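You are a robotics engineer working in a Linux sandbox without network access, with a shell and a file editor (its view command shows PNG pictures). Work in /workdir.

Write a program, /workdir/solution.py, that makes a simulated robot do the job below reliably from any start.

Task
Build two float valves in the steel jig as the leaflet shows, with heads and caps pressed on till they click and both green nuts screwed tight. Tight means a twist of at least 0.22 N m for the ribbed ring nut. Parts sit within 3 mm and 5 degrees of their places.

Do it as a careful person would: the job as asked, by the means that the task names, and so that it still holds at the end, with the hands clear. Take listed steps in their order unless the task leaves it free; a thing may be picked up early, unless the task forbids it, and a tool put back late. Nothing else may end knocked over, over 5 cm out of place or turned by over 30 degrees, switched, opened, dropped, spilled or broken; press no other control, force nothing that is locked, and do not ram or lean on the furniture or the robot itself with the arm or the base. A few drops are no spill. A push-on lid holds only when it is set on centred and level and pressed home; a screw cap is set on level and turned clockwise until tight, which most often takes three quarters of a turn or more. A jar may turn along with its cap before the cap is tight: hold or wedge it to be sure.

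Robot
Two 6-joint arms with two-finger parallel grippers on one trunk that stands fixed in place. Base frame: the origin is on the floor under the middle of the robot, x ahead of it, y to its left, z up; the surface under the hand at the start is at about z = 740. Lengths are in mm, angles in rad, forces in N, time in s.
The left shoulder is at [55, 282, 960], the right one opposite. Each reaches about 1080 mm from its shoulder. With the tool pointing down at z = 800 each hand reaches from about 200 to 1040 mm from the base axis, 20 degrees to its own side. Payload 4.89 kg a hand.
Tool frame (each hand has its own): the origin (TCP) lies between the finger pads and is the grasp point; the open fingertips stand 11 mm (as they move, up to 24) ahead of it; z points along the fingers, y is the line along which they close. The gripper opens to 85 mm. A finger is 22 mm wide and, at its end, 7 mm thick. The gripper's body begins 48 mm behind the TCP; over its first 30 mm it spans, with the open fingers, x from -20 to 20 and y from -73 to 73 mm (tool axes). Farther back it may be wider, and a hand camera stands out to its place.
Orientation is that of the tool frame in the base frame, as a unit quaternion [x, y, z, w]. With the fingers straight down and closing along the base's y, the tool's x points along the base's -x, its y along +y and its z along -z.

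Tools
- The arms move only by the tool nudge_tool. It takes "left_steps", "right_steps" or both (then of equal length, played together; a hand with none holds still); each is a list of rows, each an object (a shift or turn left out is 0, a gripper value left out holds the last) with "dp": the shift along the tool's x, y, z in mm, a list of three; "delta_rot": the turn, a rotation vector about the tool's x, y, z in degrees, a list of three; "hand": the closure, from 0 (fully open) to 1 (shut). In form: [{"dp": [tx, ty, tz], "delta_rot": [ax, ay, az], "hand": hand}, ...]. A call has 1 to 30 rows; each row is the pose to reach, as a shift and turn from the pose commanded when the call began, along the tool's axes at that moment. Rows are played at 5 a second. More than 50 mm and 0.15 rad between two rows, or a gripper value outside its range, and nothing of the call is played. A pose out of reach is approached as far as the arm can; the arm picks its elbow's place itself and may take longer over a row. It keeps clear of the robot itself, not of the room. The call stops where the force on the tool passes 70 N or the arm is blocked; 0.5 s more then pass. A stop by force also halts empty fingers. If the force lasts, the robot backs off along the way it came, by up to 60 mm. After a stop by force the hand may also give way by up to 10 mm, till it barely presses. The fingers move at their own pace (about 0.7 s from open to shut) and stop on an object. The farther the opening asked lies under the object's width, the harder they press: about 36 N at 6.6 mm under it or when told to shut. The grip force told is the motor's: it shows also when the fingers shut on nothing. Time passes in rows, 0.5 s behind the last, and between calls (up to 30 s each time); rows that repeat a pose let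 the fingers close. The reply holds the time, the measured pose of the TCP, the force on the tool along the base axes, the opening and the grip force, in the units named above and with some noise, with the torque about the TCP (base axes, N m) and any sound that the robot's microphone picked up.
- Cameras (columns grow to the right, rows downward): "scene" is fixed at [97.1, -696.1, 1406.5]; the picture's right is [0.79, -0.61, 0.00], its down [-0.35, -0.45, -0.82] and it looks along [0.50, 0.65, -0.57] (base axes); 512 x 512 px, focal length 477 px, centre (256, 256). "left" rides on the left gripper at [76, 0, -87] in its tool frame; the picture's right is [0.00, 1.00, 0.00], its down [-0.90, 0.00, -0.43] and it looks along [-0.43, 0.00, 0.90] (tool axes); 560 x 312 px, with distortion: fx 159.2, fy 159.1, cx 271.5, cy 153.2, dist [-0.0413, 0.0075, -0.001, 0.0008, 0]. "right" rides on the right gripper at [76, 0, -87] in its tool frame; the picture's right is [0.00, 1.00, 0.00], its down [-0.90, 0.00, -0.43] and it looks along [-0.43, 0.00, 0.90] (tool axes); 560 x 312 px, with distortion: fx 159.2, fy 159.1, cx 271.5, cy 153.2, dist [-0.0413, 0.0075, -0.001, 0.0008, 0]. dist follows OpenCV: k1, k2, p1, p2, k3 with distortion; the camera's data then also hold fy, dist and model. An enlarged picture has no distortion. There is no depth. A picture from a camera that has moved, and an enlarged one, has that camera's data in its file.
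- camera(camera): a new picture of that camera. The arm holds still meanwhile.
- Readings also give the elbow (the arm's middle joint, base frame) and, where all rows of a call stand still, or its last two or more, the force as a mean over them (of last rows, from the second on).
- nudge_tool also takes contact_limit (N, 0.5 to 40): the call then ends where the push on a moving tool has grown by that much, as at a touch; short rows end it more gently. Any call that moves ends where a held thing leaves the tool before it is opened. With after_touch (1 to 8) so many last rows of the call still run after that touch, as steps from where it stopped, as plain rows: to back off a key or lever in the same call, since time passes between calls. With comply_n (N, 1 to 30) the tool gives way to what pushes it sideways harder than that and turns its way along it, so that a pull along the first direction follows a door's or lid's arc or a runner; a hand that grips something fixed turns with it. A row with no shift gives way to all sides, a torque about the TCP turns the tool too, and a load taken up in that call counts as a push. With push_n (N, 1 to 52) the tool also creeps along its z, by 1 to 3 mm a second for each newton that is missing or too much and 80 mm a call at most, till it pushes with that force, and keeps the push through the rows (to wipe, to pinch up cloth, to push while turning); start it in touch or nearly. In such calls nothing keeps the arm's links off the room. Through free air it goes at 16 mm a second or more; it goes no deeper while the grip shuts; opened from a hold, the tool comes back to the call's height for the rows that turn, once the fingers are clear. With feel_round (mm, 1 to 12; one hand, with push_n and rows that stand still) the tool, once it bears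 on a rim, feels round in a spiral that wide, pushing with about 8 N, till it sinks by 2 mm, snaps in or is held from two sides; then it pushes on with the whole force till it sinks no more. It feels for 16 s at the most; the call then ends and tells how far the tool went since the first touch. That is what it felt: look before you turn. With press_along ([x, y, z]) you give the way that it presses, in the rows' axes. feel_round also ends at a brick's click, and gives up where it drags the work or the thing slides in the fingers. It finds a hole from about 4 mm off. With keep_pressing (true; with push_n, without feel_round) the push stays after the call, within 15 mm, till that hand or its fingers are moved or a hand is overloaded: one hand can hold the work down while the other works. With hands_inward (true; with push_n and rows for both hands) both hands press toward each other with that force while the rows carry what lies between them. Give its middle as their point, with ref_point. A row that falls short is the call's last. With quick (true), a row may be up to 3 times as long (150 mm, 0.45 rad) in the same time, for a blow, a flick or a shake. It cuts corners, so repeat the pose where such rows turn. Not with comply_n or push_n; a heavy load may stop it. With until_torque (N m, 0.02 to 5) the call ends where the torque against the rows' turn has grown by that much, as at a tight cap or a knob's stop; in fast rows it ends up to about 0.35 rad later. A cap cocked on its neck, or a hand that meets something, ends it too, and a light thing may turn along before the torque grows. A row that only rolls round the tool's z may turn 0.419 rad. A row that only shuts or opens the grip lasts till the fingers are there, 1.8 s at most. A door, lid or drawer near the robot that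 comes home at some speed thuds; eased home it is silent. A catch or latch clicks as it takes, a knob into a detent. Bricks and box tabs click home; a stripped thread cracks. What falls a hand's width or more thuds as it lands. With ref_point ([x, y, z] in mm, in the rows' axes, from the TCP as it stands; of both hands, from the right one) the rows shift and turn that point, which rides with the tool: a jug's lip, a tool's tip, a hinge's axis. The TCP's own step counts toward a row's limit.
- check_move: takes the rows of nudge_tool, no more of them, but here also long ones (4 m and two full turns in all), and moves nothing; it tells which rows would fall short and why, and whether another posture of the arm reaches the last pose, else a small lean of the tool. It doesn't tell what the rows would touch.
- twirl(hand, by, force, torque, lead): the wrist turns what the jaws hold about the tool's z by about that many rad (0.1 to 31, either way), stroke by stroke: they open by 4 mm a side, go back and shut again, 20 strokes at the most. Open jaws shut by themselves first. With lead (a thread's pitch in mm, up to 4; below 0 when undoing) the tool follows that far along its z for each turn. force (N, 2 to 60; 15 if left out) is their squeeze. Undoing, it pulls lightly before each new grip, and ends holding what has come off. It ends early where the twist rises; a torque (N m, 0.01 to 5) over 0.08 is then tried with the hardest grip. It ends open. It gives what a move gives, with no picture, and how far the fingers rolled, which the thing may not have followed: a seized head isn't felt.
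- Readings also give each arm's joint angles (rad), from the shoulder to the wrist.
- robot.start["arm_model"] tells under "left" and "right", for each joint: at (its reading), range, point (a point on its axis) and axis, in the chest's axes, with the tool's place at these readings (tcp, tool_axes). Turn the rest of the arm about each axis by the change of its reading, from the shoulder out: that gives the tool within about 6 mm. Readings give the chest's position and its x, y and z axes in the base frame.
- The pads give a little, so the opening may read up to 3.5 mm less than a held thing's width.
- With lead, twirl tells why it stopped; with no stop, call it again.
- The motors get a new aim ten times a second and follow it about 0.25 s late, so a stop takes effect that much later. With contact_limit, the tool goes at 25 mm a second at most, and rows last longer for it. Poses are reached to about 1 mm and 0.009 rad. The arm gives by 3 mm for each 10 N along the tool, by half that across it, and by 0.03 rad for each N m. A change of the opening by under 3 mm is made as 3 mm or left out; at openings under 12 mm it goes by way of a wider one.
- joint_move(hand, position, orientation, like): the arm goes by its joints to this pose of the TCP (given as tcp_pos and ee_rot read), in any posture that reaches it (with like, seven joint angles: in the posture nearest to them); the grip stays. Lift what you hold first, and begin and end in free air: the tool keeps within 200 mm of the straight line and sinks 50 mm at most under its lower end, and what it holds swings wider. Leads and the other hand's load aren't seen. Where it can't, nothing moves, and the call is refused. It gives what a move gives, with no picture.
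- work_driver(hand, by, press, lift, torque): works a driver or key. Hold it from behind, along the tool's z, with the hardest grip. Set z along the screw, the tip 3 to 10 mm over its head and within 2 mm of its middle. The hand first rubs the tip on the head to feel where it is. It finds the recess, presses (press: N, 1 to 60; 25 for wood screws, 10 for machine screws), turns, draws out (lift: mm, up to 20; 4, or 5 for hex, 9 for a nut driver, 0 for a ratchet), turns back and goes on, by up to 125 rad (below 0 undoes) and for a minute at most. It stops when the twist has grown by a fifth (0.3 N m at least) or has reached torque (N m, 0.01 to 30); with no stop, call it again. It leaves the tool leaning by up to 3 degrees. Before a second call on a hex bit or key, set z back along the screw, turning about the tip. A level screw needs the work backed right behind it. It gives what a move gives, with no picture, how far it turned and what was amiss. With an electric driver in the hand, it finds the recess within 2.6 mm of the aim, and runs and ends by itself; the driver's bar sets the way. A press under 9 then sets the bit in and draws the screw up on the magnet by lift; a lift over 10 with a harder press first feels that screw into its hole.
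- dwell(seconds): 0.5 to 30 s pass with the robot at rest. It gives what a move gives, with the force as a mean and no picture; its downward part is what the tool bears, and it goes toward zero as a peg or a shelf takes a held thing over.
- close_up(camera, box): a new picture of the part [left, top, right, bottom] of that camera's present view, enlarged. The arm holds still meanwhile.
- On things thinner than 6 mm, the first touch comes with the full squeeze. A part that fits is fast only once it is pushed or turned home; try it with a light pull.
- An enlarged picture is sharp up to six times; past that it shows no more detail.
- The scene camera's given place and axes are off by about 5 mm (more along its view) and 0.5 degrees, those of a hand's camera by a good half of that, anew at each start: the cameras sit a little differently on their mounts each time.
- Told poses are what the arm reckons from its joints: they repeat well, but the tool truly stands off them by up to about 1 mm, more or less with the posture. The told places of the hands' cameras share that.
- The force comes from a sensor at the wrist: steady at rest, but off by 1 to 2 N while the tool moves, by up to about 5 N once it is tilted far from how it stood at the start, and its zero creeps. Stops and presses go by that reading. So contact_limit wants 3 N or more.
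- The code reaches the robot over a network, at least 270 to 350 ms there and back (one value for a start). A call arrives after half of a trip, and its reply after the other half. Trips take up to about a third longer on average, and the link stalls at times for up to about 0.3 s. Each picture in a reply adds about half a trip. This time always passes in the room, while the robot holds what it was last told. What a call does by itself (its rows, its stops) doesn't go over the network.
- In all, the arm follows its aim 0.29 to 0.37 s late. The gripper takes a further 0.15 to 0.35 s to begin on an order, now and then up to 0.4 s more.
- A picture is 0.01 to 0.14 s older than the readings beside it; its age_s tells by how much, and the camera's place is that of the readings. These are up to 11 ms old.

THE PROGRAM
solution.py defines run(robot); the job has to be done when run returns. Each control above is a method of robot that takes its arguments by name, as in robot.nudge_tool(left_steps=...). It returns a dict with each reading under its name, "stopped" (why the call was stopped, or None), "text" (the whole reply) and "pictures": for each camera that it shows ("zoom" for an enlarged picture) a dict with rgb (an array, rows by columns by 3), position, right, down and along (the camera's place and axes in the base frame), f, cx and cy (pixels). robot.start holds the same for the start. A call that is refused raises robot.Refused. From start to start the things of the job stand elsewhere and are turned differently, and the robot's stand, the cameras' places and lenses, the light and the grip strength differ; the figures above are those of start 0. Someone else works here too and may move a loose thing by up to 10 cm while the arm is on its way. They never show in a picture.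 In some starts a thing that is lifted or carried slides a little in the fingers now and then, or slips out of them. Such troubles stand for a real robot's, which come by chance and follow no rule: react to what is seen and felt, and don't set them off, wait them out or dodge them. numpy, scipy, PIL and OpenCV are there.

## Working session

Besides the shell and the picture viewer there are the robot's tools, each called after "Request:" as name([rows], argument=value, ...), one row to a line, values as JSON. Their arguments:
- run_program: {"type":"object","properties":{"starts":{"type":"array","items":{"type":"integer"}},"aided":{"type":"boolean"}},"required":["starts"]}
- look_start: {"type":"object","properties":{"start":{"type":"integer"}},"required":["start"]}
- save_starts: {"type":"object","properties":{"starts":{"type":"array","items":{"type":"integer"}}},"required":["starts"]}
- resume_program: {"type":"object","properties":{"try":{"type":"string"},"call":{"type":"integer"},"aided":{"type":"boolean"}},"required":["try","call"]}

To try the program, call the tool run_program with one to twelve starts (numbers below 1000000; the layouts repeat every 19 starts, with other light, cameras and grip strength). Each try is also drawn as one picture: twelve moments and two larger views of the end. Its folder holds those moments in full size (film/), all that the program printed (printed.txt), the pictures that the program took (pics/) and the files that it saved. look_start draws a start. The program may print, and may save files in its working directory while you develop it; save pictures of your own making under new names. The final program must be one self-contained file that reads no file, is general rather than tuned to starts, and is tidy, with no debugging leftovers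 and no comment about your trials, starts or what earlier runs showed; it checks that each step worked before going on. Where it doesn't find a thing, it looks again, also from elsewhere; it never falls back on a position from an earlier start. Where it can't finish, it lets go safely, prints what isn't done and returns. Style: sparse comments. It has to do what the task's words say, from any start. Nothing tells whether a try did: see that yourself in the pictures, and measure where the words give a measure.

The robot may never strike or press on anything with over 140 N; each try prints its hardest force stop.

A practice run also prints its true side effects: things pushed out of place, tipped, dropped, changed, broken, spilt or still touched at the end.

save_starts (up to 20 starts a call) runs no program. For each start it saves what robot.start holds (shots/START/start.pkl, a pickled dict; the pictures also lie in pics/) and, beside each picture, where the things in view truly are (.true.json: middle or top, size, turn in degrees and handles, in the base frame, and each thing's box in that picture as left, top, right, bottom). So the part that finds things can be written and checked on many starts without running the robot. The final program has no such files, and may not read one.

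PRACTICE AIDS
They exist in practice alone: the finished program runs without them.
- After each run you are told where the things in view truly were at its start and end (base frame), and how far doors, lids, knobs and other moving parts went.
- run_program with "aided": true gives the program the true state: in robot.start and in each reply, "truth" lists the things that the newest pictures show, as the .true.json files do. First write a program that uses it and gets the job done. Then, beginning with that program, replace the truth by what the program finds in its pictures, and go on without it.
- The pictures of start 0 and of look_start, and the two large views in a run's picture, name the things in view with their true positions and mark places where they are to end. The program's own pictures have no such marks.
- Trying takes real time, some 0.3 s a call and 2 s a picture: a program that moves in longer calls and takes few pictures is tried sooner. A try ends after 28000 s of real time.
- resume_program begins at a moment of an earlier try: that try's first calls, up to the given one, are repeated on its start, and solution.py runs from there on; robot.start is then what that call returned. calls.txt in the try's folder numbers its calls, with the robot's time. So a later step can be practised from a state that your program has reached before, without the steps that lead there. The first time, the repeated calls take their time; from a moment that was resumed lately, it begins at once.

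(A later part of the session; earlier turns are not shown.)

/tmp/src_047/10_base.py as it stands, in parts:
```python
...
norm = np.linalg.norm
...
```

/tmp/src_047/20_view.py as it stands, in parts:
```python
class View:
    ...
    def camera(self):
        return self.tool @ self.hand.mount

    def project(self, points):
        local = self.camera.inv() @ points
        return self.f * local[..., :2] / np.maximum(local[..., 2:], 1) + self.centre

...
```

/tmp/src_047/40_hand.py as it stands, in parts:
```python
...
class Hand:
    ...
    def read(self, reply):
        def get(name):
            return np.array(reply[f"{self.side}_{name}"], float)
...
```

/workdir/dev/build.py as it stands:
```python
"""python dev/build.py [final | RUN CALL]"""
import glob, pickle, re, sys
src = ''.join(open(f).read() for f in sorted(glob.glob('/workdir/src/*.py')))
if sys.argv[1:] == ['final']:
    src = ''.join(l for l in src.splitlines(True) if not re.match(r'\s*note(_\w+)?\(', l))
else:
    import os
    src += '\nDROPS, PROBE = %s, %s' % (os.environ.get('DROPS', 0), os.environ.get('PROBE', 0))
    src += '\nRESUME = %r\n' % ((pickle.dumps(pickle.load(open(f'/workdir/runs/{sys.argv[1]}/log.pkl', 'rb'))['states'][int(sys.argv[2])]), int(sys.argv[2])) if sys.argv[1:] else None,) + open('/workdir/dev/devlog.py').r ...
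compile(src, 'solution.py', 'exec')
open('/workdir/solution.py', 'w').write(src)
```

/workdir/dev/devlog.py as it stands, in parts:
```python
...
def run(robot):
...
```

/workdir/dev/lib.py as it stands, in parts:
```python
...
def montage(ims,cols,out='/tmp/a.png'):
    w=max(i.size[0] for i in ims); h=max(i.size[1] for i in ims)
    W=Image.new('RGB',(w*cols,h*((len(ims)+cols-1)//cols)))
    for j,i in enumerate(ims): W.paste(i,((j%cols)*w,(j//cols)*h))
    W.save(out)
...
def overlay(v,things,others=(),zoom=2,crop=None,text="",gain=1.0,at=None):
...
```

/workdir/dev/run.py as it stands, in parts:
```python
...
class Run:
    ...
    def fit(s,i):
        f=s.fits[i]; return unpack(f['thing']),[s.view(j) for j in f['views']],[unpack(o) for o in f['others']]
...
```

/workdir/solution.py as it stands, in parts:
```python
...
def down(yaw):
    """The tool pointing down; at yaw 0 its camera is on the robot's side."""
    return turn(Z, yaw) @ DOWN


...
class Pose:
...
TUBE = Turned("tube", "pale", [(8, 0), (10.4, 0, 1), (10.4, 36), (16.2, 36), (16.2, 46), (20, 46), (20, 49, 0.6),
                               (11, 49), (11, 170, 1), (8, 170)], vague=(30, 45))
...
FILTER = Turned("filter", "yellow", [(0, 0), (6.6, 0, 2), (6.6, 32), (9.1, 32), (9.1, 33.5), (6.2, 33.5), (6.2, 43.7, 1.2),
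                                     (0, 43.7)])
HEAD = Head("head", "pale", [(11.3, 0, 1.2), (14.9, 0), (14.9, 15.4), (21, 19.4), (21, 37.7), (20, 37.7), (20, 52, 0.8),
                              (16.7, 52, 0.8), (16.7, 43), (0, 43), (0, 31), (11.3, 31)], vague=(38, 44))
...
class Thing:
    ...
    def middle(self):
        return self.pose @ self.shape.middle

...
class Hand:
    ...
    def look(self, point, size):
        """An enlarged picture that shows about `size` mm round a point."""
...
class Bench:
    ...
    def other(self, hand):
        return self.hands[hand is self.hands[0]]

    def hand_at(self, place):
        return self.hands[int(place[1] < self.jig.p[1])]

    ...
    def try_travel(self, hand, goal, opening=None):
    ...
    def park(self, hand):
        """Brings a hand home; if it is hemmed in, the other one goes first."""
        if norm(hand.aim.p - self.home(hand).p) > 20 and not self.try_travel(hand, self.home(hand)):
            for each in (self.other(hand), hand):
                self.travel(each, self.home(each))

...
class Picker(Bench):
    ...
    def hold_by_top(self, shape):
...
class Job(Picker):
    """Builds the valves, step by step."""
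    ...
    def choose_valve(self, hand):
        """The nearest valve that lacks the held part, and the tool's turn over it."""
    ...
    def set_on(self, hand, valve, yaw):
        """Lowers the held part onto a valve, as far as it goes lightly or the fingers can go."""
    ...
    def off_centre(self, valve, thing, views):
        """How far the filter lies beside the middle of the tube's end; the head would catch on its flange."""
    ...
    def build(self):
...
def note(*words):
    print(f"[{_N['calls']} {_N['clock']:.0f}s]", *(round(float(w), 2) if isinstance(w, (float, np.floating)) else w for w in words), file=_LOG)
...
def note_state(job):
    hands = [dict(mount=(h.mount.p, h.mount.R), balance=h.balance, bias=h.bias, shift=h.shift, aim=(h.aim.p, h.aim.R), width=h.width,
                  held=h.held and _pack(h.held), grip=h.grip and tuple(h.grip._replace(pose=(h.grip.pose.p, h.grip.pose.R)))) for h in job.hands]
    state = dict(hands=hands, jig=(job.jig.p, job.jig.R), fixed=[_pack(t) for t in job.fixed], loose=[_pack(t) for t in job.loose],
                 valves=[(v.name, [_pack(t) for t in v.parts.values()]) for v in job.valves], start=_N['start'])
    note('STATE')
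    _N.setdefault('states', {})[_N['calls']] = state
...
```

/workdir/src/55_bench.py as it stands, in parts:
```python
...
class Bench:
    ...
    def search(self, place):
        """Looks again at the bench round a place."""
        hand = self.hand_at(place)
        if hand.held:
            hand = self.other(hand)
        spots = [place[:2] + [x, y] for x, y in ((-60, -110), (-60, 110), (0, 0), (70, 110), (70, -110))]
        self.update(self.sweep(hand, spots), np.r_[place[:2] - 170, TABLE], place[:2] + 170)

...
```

```bash
cd /workdir
cat > dev/t_filter.py <<'EOF'
import glob,re,sys,numpy as np
rows=[]
for d in sorted(sum([glob.glob(f'/workdir/runs/{r}_start*') for r in sys.argv[1:]],[])):
    L=open(d+'/log.txt').read().splitlines(); V={}; side=None; mode=None
    for l in L:
        if m:=re.search(r'set on filter (\w+)',l): side=m[1]; mode='held'; V.setdefault(side,{}).setdefault('n',0); V[side]['n']+=1
        elif m:=re.search(r'inspect filter (left|right)',l): side=m[1]; mode='free'
        elif m:=re.search(r'fit (\d+) centre',l): fid=int(m[1])
        elif m:=re.search(r'off centre \[(.*?)\]',l): V[side][mode]=np.array(m[1].split(),float)/100; V[side][mode+'id']=fid
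        elif m:=re.search(r'set on head (\w+)',l): side=m[1]; mode='head'; V[side]['F']=0; V[side]['z']=[]
        elif mode=='head' and (m:=re.search(r'(press|rock) \S+ \[(.*?)\] \[(.*?)\]',l)): V[side]['F']=max(V[side]['F'],float(m[3].split()[2]))
        elif mode=='head' and (m:=re.search(r'inspect head (left|right) \[(.*?)\] \S+ free \[.*?\] (\S+)',l)): V[side]['tilt']=float(m[3]); V[side]['ho']=m[2]; mode=None
    for s,v in V.items():
        if 'F' in v: rows.append((d.split('/')[-1],s,v))
for d,s,v in sorted(rows,key=lambda r:-np.hypot(*r[2]['free']))[:int(40)]:
    print(d[:3],d[9:],s[0],'n',v['n'],'held %5.2f %5.2f'%tuple(v['held']),'free %5.2f %5.2f'%tuple(v['free']),'|%.2f|'%np.hypot(*v['free']),'F %.0f'%v['F'],'tilt',v.get('tilt'),'id',v['freeid'],'***'*(v['F']>27))
for s in('left','right'):
    D=np.array([v['free']-v['held'] for d,t,v in rows if t==s]); H=np.array([v['held'] for d,t,v in rows if t==s]); print(s,len(D),'free-held',D.mean(0).round(2),D.std(0).round(2),'held',H.mean(0).round(2),H.std(0).round(2))
print([(d,s,v['F'],v['free']) for d,s,v in rows if v['F']>25])
import pickle; pickle.dump(rows,open('/tmp/filters.pkl','wb'))
EOF
python dev/t_filter.py 046 047 048 049
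```

```text
047 86 l n 4 held -0.25  0.22 free -0.73  0.22 |0.76| F 19 tilt 0.96 id 87 
046 73 l n 1 held -0.19  0.00 free  0.56 -0.38 |0.68| F 17 tilt 1.49 id 50 
049 111 l n 1 held  0.08 -0.07 free -0.66 -0.07 |0.67| F 38 tilt 4.02 id 50 ***
047 87 l n 2 held -0.07 -0.05 free -0.62 -0.23 |0.66| F 18 tilt 0.93 id 73 
049 118 r n 1 held -0.34  0.17 free -0.56  0.34 |0.65| F 20 tilt 1.85 id 54 
047 76 l n 1 held  0.14 -0.15 free -0.12 -0.62 |0.63| F 21 tilt 0.96 id 48 
048 97 r n 1 held  0.30 -0.09 free -0.63  0.06 |0.63| F 21 tilt 1.26 id 90 
049 116 r n 1 held  0.23 -0.08 free  0.57 -0.23 |0.62| F 19 tilt 1.43 id 67 
047 82 r n 1 held -0.28 -0.16 free -0.57 -0.21 |0.61| F 19 tilt 1.51 id 51 
049 110 r n 1 held -0.12  0.34 free -0.49  0.33 |0.59| F 18 tilt 0.12 id 59 
047 88 l n 1 held  0.00 -0.47 free  0.12 -0.58 |0.59| F 18 tilt 1.08 id 53 
048 106 l n 3 held  0.23 -0.08 free -0.51 -0.29 |0.58| F 20 tilt 0.86 id 81 
048 97 l n 2 held -0.29  0.10 free -0.58 -0.03 |0.58| F 21 tilt 1.09 id 77 
048 105 r n 1 held -0.32 -0.19 free -0.43 -0.38 |0.57| F 18 tilt 1.09 id 53 
049 115 l n 1 held -0.20  0.31 free -0.42  0.38 |0.57| F 20 tilt 0.76 id 62 
049 108 l n 1 held -0.07 -0.10 free -0.24 -0.51 |0.56| F 19 tilt 0.98 id 67 
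047 90 r n 1 held  0.07 -0.22 free -0.54  0.13 |0.55| F 19 tilt 1.09 id 58 
046 58 l n 1 held -0.09 -0.32 free -0.08 -0.53 |0.54| F 19 tilt 0.47 id 52 
049 112 l n 1 held -0.21  0.21 free -0.52  0.10 |0.53| F 20 tilt 1.08 id 73 
049 114 l n 1 held -0.40  0.38 free -0.40  0.33 |0.52| F 18 tilt 0.91 id 58 
049 113 r n 1 held -0.20  0.23 free -0.41  0.31 |0.51| F 18 tilt 0.7 id 73 
047 89 l n 1 held -0.22  0.07 free -0.51  0.01 |0.51| F 19 tilt 0.83 id 57 
046 75 l n 1 held -0.12  0.12 free -0.46 -0.21 |0.51| F 20 tilt 1.4 id 50 
049 108 r n 1 held  0.31 -0.33 free  0.25 -0.44 |0.50| F 19 tilt 1.06 id 60 
049 118 l n 1 held -0.21  0.08 free -0.49 -0.10 |0.50| F 34 tilt 4.13 id 67 ***
046 60 r n 1 held -0.02  0.41 free -0.06  0.47 |0.48| F 19 tilt 1.0 id 52 
047 76 r n 1 held -0.07  0.25 free  0.30  0.37 |0.48| F 20 tilt 0.99 id 61 
046 65 r n 1 held  0.23  0.22 free  0.42  0.22 |0.47| F 20 tilt 1.21 id 49 
048 103 l n 1 held  0.14 -0.53 free  0.23 -0.41 |0.47| F 20 tilt 0.84 id 80 
047 83 l n 1 held  0.17  0.15 free  0.07  0.46 |0.46| F 20 tilt 0.64 id 59 
046 59 r n 1 held  0.39  0.26 free  0.44  0.14 |0.46| F 20 tilt 0.83 id 70 
046 75 r n 2 held -0.24  0.07 free -0.13  0.43 |0.45| F 20 tilt 0.87 id 74 
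049 115 r n 1 held  0.36 -0.11 free  0.33 -0.29 |0.44| F 18 tilt 0.81 id 80 
047 83 r n 1 held  0.05  0.06 free  0.42  0.04 |0.42| F 20 tilt 1.04 id 49 
046 64 l n 1 held -0.24 -0.23 free -0.41 -0.06 |0.41| F 21 tilt 0.62 id 57 
046 74 r n 1 held  0.04  0.23 free -0.06  0.40 |0.40| F 21 tilt 1.05 id 57 
046 61 r n 1 held  0.16  0.11 free  0.36 -0.16 |0.40| F 20 tilt 1.2 id 114 
048 102 r n 1 held  0.04  0.10 free -0.38 -0.07 |0.39| F 21 tilt 0.83 id 75 
046 73 r n 3 held  0.15 -0.02 free -0.14 -0.36 |0.39| F 19 tilt 0.85 id 87 
046 72 r n 1 held  0.01  0.08 free  0.02 -0.39 |0.39| F 19 tilt 0.85 id 49 
left 45 free-held [-0.12 -0.06] [0.27 0.17] held [-0.01  0.  ] [0.2 0.2]
right 47 free-held [-0.05 -0.01] [0.24 0.18] held [0.01 0.03] [0.2 0.2]
[('049_start111', 'left', 37.9, array([-0.662, -0.067])), ('049_start118', 'left', 34.5, array([-0.486, -0.103]))]
```

```bash
cd /workdir && cat > /tmp/t.py <<'EOF'
exec(open('/workdir/dev/run.py').read())
ims=[]
for name,ids in (('049_start111',(48,50)),('049_start118',(65,67)),('047_start86',(85,87))):
    R=Run(name)
    for i in ids:
        t,V,O=R.fit(i); print(name,i,R.fits[i]['tag'],[ (round(v.f/norm(v.camera.p-t.middle),1),(v.camera.p-t.middle).round()) for v in V])
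        for v in V:
            c=v.project(t.pose@(Z*32)); s=v.f/norm(v.camera.p-t.middle)*16
            im=Image.fromarray(v.rgb).transform((400,400),Image.EXTENT,(c[0]-s,c[1]-s,c[0]+s,c[1]+s),Image.BICUBIC)
            ImageDraw.Draw(im).text((3,3),f'{name} {i}',fill='red'); ims.append(im)
montage(ims,3)
EOF
python /tmp/t.py
```

```text
049_start111 48 centre [(np.float64(5.7), array([-74.,  -1., 128.]))]
049_start111 50 centre [(np.float64(3.7), array([-55.,  44., 166.])), (np.float64(3.7), array([-56., -46., 167.]))]
049_start118 65 centre [(np.float64(5.6), array([-76.,  -2., 121.]))]
049_start118 67 centre [(np.float64(3.7), array([-55.,  43., 159.])), (np.float64(3.7), array([-55., -47., 158.]))]
047_start86 85 centre [(np.float64(5.7), array([-74.,  -2., 126.]))]
047_start86 87 centre [(np.float64(3.7), array([-54.,  43., 164.])), (np.float64(3.7), array([-54., -47., 164.]))]
```

View /tmp/a.png

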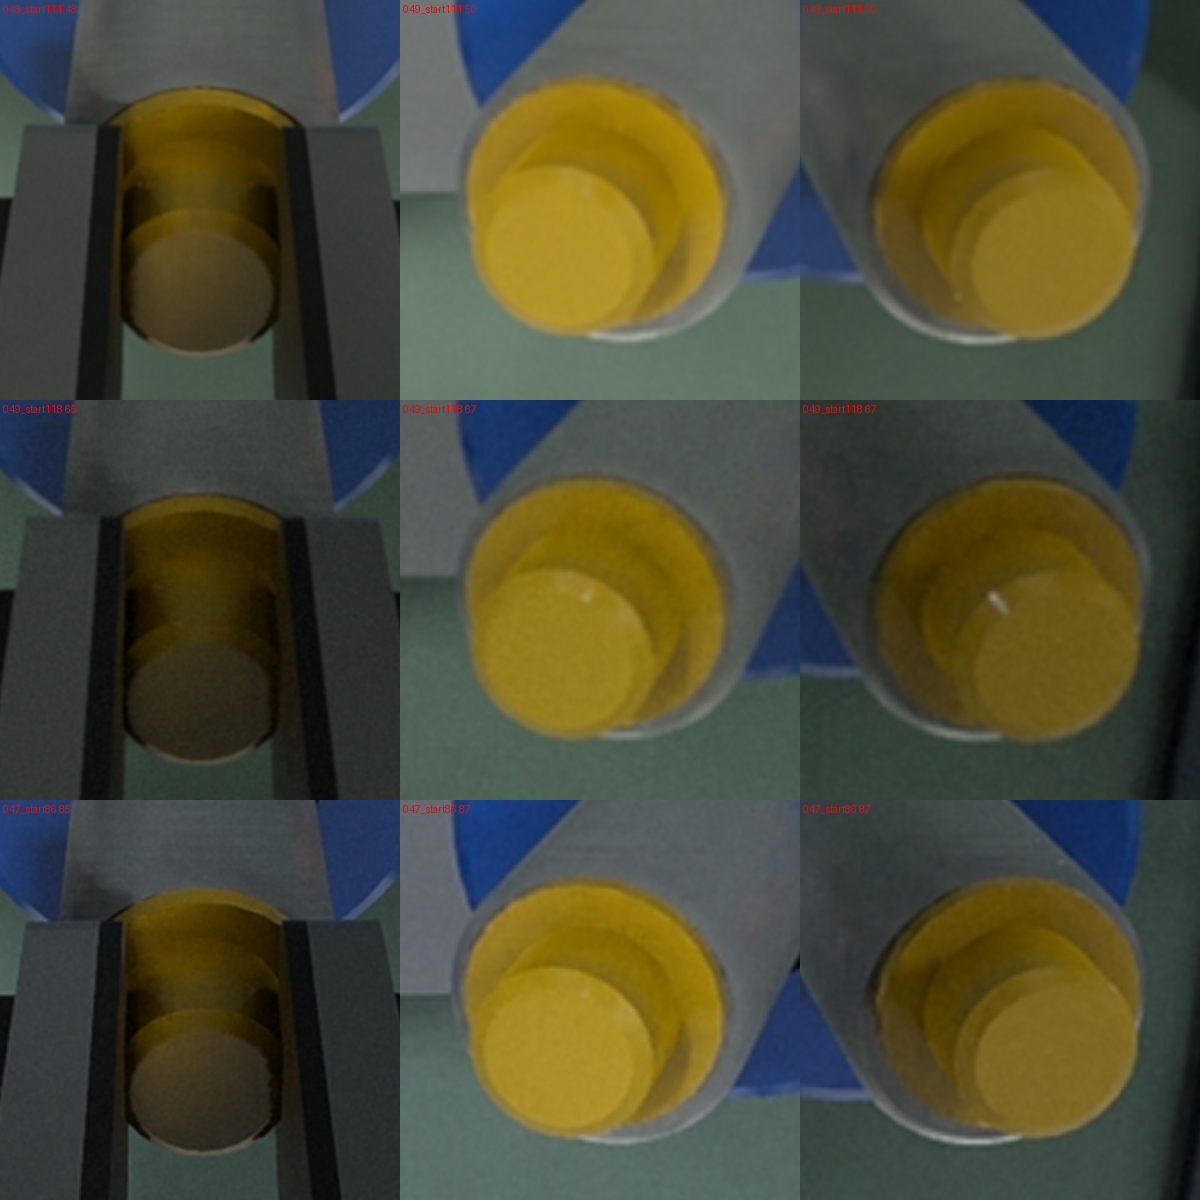

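```bash
cd /workdir && grep "STATE" runs/049_start111/log.txt | sed -n 9,16p | tr '\n' ' '; grep "STATE" runs/049_start118/log.txt | sed -n 9,16p | tr '\n' ' '; cat > /tmp/exp.py <<'EOF'

def _build(self):
    for valve in self.valves:
        hand = self.hand_at(valve.top); self.park(self.other(hand)); top = valve.parts[TUBE].top
        for yaw, h in ((0, 75), (0, 55), (0, 100), (-90 * hand.sign, 75), (60 * hand.sign, 75)):
            R = down(yaw)
            if self.try_travel(hand, Pose(top + Z * h - R @ hand.mount.p, R), 30):
                note('TOP', valve.name, yaw, h)
                self.off_centre(valve, valve.parts[FILTER], [hand.look(top, 34)])
Job.build = _build
Job.clear_away = lambda self: None
EOF
python dev/build.py 049_start111 622 && cat /tmp/exp.py >> solution.py
```

```text
[412 562s] STATE [454 619s] STATE [497 678s] STATE [543 740s] STATE [622 852s] STATE [645 886s] STATE [749 1025s] STATE [845 1204s] STATE [424 616s] STATE [465 676s] STATE [484 702s] STATE [573 825s] STATE [649 934s] STATE [703 1011s] STATE [767 1096s] STATE [787 1129s] STATE 
```

Request:
resume_program(try="049_start111", call=622)

```text
start 111: the program ran to its end; ended at 897 s after 32 calls; force stops 0; side effects: none; picture: runs/050_start111/film.png
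truly, at the start (base frame, mm): riser tube middle [803.0, 290.0, 831.0], turned 53.0 degrees; height collar middle [696.0, 160.0, 758.0], turned 90.0 degrees; float guard middle [723.0, 223.0, 764.0], turned 83.0 degrees; ring float middle [803.0, 88.0, 771.0], turned 2.0 degrees; inlet filter middle [594.0, 70.0, 768.0], turned 120.0 degrees; rubber diaphragm middle [509.0, 148.0, 747.0], turned 63.0 degrees; pilot insert middle [644.0, 213.0, 759.0], turned -102.0 degrees; riser tube middle [611.0, -476.0, 831.0], turned 131.0 degrees; height collar middle [680.0, -360.0, 758.0], turned -90.0 degrees; float guard middle [782.0, -350.0, 764.0], turned 32.0 degrees; ring float middle [796.0, -455.0, 771.0], turned 137.0 degrees; inlet filter middle [518.0, -308.0, 748.0], turned -112.0 degrees; rubber diaphragm middle [544.0, -462.0, 751.0], turned -104.0 degrees; pilot insert middle [595.0, -334.0, 759.0], turned -90.0 degrees; spout head middle [665.0, 78.0, 763.0], turned 140.0 degrees; ribbed ring nut middle [685.0, 312.0, 754.0], turned 40.0 degrees
truly, at the end (base frame, mm): riser tube middle [660.0, -30.0, 842.0], turned 87.0 degrees; height collar middle [660.0, -30.0, 818.0], turned 80.0 degrees; float guard middle [660.0, -30.0, 848.0], turned 83.0 degrees; ring float middle [659.0, -30.0, 859.0], turned 4.0 degrees; inlet filter middle [659.0, -30.0, 917.0], turned 32.0 degrees; rubber diaphragm middle [509.0, 148.0, 747.0], turned 63.0 degrees; pilot insert middle [644.0, 213.0, 759.0], turned -102.0 degrees; riser tube middle [660.0, -150.0, 842.0], turned 148.0 degrees; height collar middle [660.0, -149.0, 818.0], turned -54.0 degrees; float guard middle [660.0, -150.0, 848.0], turned 45.0 degrees; ring float middle [661.0, -149.0, 859.0], turned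 134.0 degrees; inlet filter middle [660.0, -150.0, 917.0], turned 111.0 degrees; rubber diaphragm middle [544.0, -462.0, 751.0], turned -104.0 degrees; pilot insert middle [595.0, -334.0, 759.0], turned -90.0 degrees; spout head middle [665.0, 78.0, 763.0], turned 140.0 degrees; ribbed ring nut middle [685.0, 312.0, 754.0], turned 40.0 degrees
The left valve isn't done: it lacks the head; it lacks the diaphragm; it lacks the insert; it lacks the nut; it lacks the cap.
The right valve isn't done: it lacks the head; it lacks the diaphragm; it lacks the insert; it lacks the nut; it lacks the cap.
```

```bash
cd /workdir && grep "TOP\|off centre" runs/050_start111/log.txt | cut -c1-90 | paste - - ; cat > /tmp/t.py <<'EOF'
exec(open('/workdir/dev/run.py').read())
R=Run('050_start111'); ims=[]
for i in (0,1,3,5,6,8):
    t,V,O=R.fit(i); v=V[0]
    ims.append(overlay(v,[t,O[-1]],[],zoom=1.5,text=str(i)) if i in(3,8) else Image.fromarray(v.rgb).resize((840,468)))
ims=[im.crop((180,0,660,468)) for im in ims]
montage(ims,3)
EOF
python /tmp/t.py
```

```text
[624 855s] TOP left 0 75	[625 855s] off centre [-71.3  -4.7] 0.73 0.65
[627 858s] TOP left 0 55	[628 858s] off centre [-71.8  -5.9] 0.73 0.66
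[630 860s] TOP left 0 100	[631 860s] off centre [-69.6  -4. ] 0.69 0.68
[633 865s] TOP left -90 75	[634 865s] off centre [-73.5 -12.2] 0.59 0.81
[636 872s] TOP left 60 75	[637 872s] off centre [-73.3  -6.4] 0.75 0.66
[641 880s] TOP right 0 75	[642 880s] off centre [-43.9   4.1] 0.72 0.78
[644 882s] TOP right 0 55	[645 882s] off centre [-40.4   0.8] 0.7 0.7
[647 884s] TOP right 0 100	[648 884s] off centre [-40.6   2.2] 0.79 0.77
[650 889s] TOP right 90 75	[651 889s] off centre [-43.3  -1.3] 0.71 0.8
[653 896s] TOP right -60 75	[654 896s] off centre [-36.8  -4.6] 0.77 0.68
```

View /tmp/a.png

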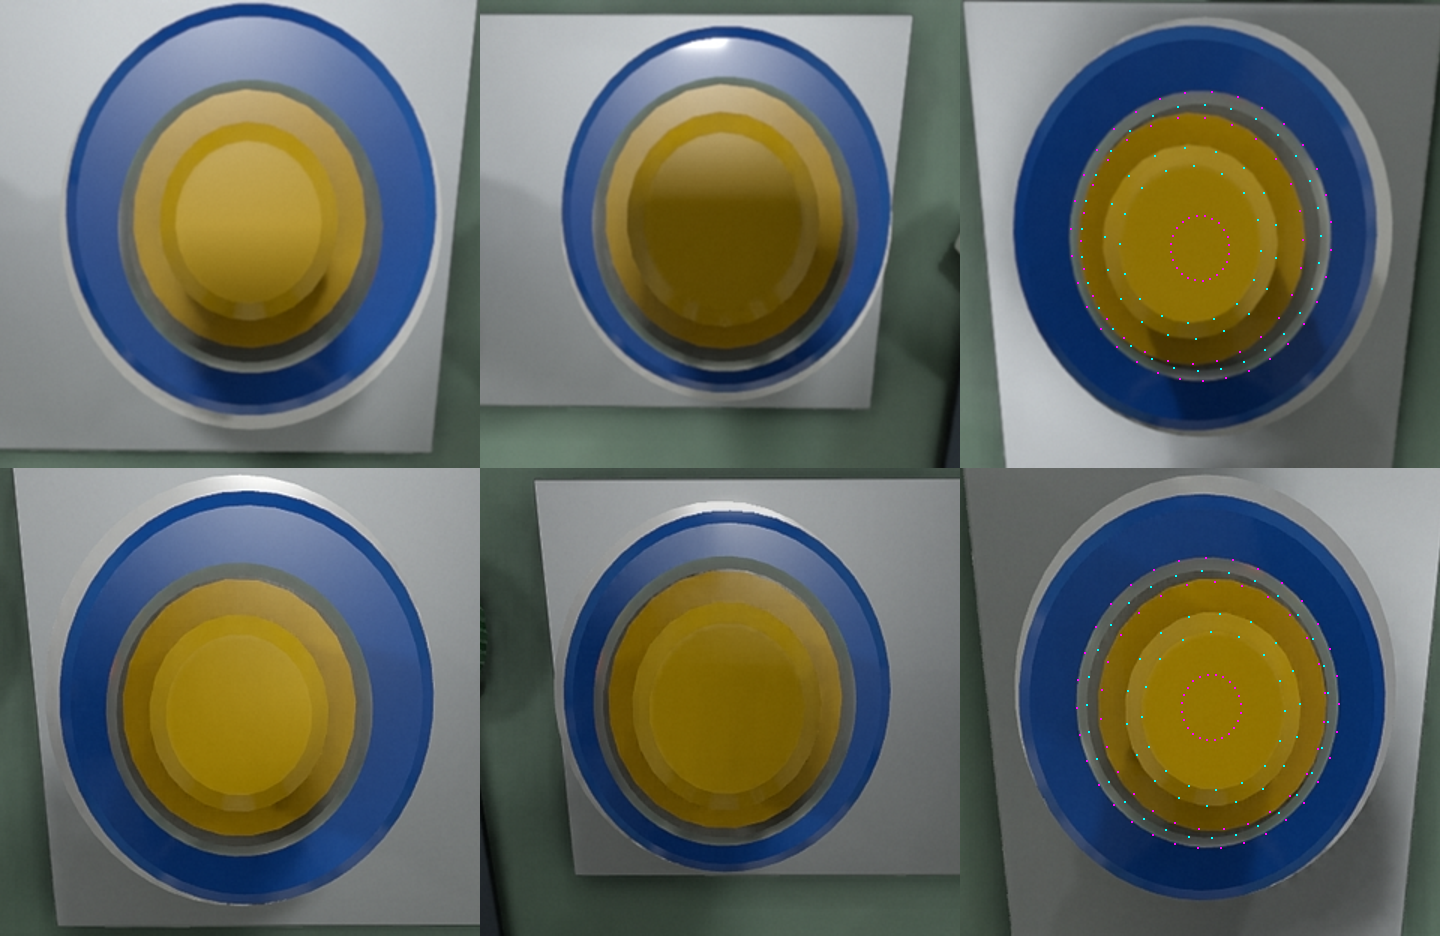

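```bash
cd /workdir
cat > /tmp/t.py <<'EOF'
import glob,re,numpy as np
D=[];C=[];N=[]
for d in sorted(glob.glob('/workdir/runs/04[6-9]_start*')):
    seq=[]
    for l in open(d+'/log.txt'):
        if 'set on filter' in l: seq=[]
        elif m:=re.search(r'off centre \[(.*?)\]',l): off=np.array(m[1].split(),float)/100
        elif m:=re.search(r'\]\s+at \[(.*?)\]',l):
            at=np.array(m[1].split(),float)[:2]/10
            if seq: D.append((off-seq[-1][0])-(at-seq[-1][1])); C.append((at-seq[-1][1])+seq[-1][0])
            seq.append((off,at))
        elif 'let go' in l and seq: N.append(len(seq)); seq=[]
D,C=np.array(D),np.array(C); print(len(D),'measure - reading: std',D.std(0),'mad',1.48*np.median(abs(D),0)); print('reading - command: mean',C.mean(0),'std',C.std(0)); print(np.bincount(N))
EOF
python /tmp/t.py; cat > /tmp/exp.py <<'EOF'

def _build(self):
    valve = self.valves[0]; hand = self.hands[0]
    self.loose = [t for t in self.loose if t.shape is not HEAD or t.middle[1] > self.jig.p[1]]
    hand = self.hold_by_top(HEAD)
    self.valves = self.valves[::hand.sign]
    _, yaw = self.choose_valve(hand)
    self.valves = self.valves[::hand.sign]
    self.set_on(hand, valve, yaw)
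    note('yaw', yaw, hand.side)
    note_state(self)
Job.build = _build
Job.clear_away = lambda self: None
EOF
python dev/build.py 049_start111 622 && cat /tmp/exp.py >> solution.py
```

```text
334 measure - reading: std [0.31817372 0.21018194] mad [0.25752 0.1924 ]
reading - command: mean [-0.05791617  0.00533832] std [0.4056046  0.36023752]
[ 0  8 23 32 19 11  5  7  4  3  3]
```

Request:
resume_program(try="049_start111", call=622)

```text
start 111: the program ran to its end; ended at 941 s after 57 calls; force stops 0; side effects: iv head1 is still touched; picture: runs/051_start111/film.png
truly, at the start (base frame, mm): riser tube middle [803.0, 290.0, 831.0], turned 53.0 degrees; height collar middle [696.0, 160.0, 758.0], turned 90.0 degrees; float guard middle [723.0, 223.0, 764.0], turned 83.0 degrees; ring float middle [803.0, 88.0, 771.0], turned 2.0 degrees; inlet filter middle [594.0, 70.0, 768.0], turned 120.0 degrees; rubber diaphragm middle [509.0, 148.0, 747.0], turned 63.0 degrees; pilot insert middle [644.0, 213.0, 759.0], turned -102.0 degrees; riser tube middle [611.0, -476.0, 831.0], turned 131.0 degrees; height collar middle [680.0, -360.0, 758.0], turned -90.0 degrees; float guard middle [782.0, -350.0, 764.0], turned 32.0 degrees; ring float middle [796.0, -455.0, 771.0], turned 137.0 degrees; inlet filter middle [518.0, -308.0, 748.0], turned -112.0 degrees; rubber diaphragm middle [544.0, -462.0, 751.0], turned -104.0 degrees; pilot insert middle [595.0, -334.0, 759.0], turned -90.0 degrees; spout head middle [665.0, 78.0, 763.0], turned 140.0 degrees; ribbed ring nut middle [685.0, 312.0, 754.0], turned 40.0 degrees
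truly, at the end (base frame, mm): riser tube middle [660.0, -30.0, 842.0], turned 87.0 degrees; float guard middle [660.0, -30.0, 848.0], turned 83.0 degrees; ring float middle [659.0, -30.0, 859.0], turned 4.0 degrees; inlet filter middle [659.0, -30.0, 917.0], turned 32.0 degrees; rubber diaphragm middle [509.0, 148.0, 747.0], turned 63.0 degrees; pilot insert middle [644.0, 213.0, 759.0], turned -102.0 degrees; riser tube middle [660.0, -150.0, 842.0], turned 148.0 degrees; height collar middle [660.0, -149.0, 818.0], turned -54.0 degrees; float guard middle [660.0, -150.0, 848.0], turned 45.0 degrees; ring float middle [661.0, -149.0, 859.0], turned 134.0 degrees; inlet filter middle [660.0, -150.0, 917.0], turned 111.0 degrees; rubber diaphragm middle [544.0, -462.0, 751.0], turned -104.0 degrees; pilot insert middle [595.0, -334.0, 759.0], turned -90.0 degrees; spout head middle [660.0, -36.0, 940.0], turned -90.0 degrees; ribbed ring nut middle [685.0, 312.0, 754.0], turned 40.0 degrees; dust cap middle [647.0, 157.0, 754.0], turned 37.0 degrees
The left valve isn't done: it lacks the head; it lacks the diaphragm; it lacks the insert; it lacks the nut; it lacks the cap.
The right valve isn't done: it lacks the head; it lacks the diaphragm; it lacks the insert; it lacks the nut; it lacks the cap.
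```

```bash
cd /workdir && wc -l src/*.py && grep STATE runs/051_start111/log.txt | cut -c1-100
```

```text
  135 src/10_base.py
  222 src/15_shapes.py
   83 src/20_view.py
  188 src/25_fit.py
  323 src/30_find.py
  248 src/40_hand.py
  164 src/50_plan.py
  179 src/55_bench.py
  503 src/60_job.py
 2045 total
[679 941s] STATE
[679 941s] STATE
```

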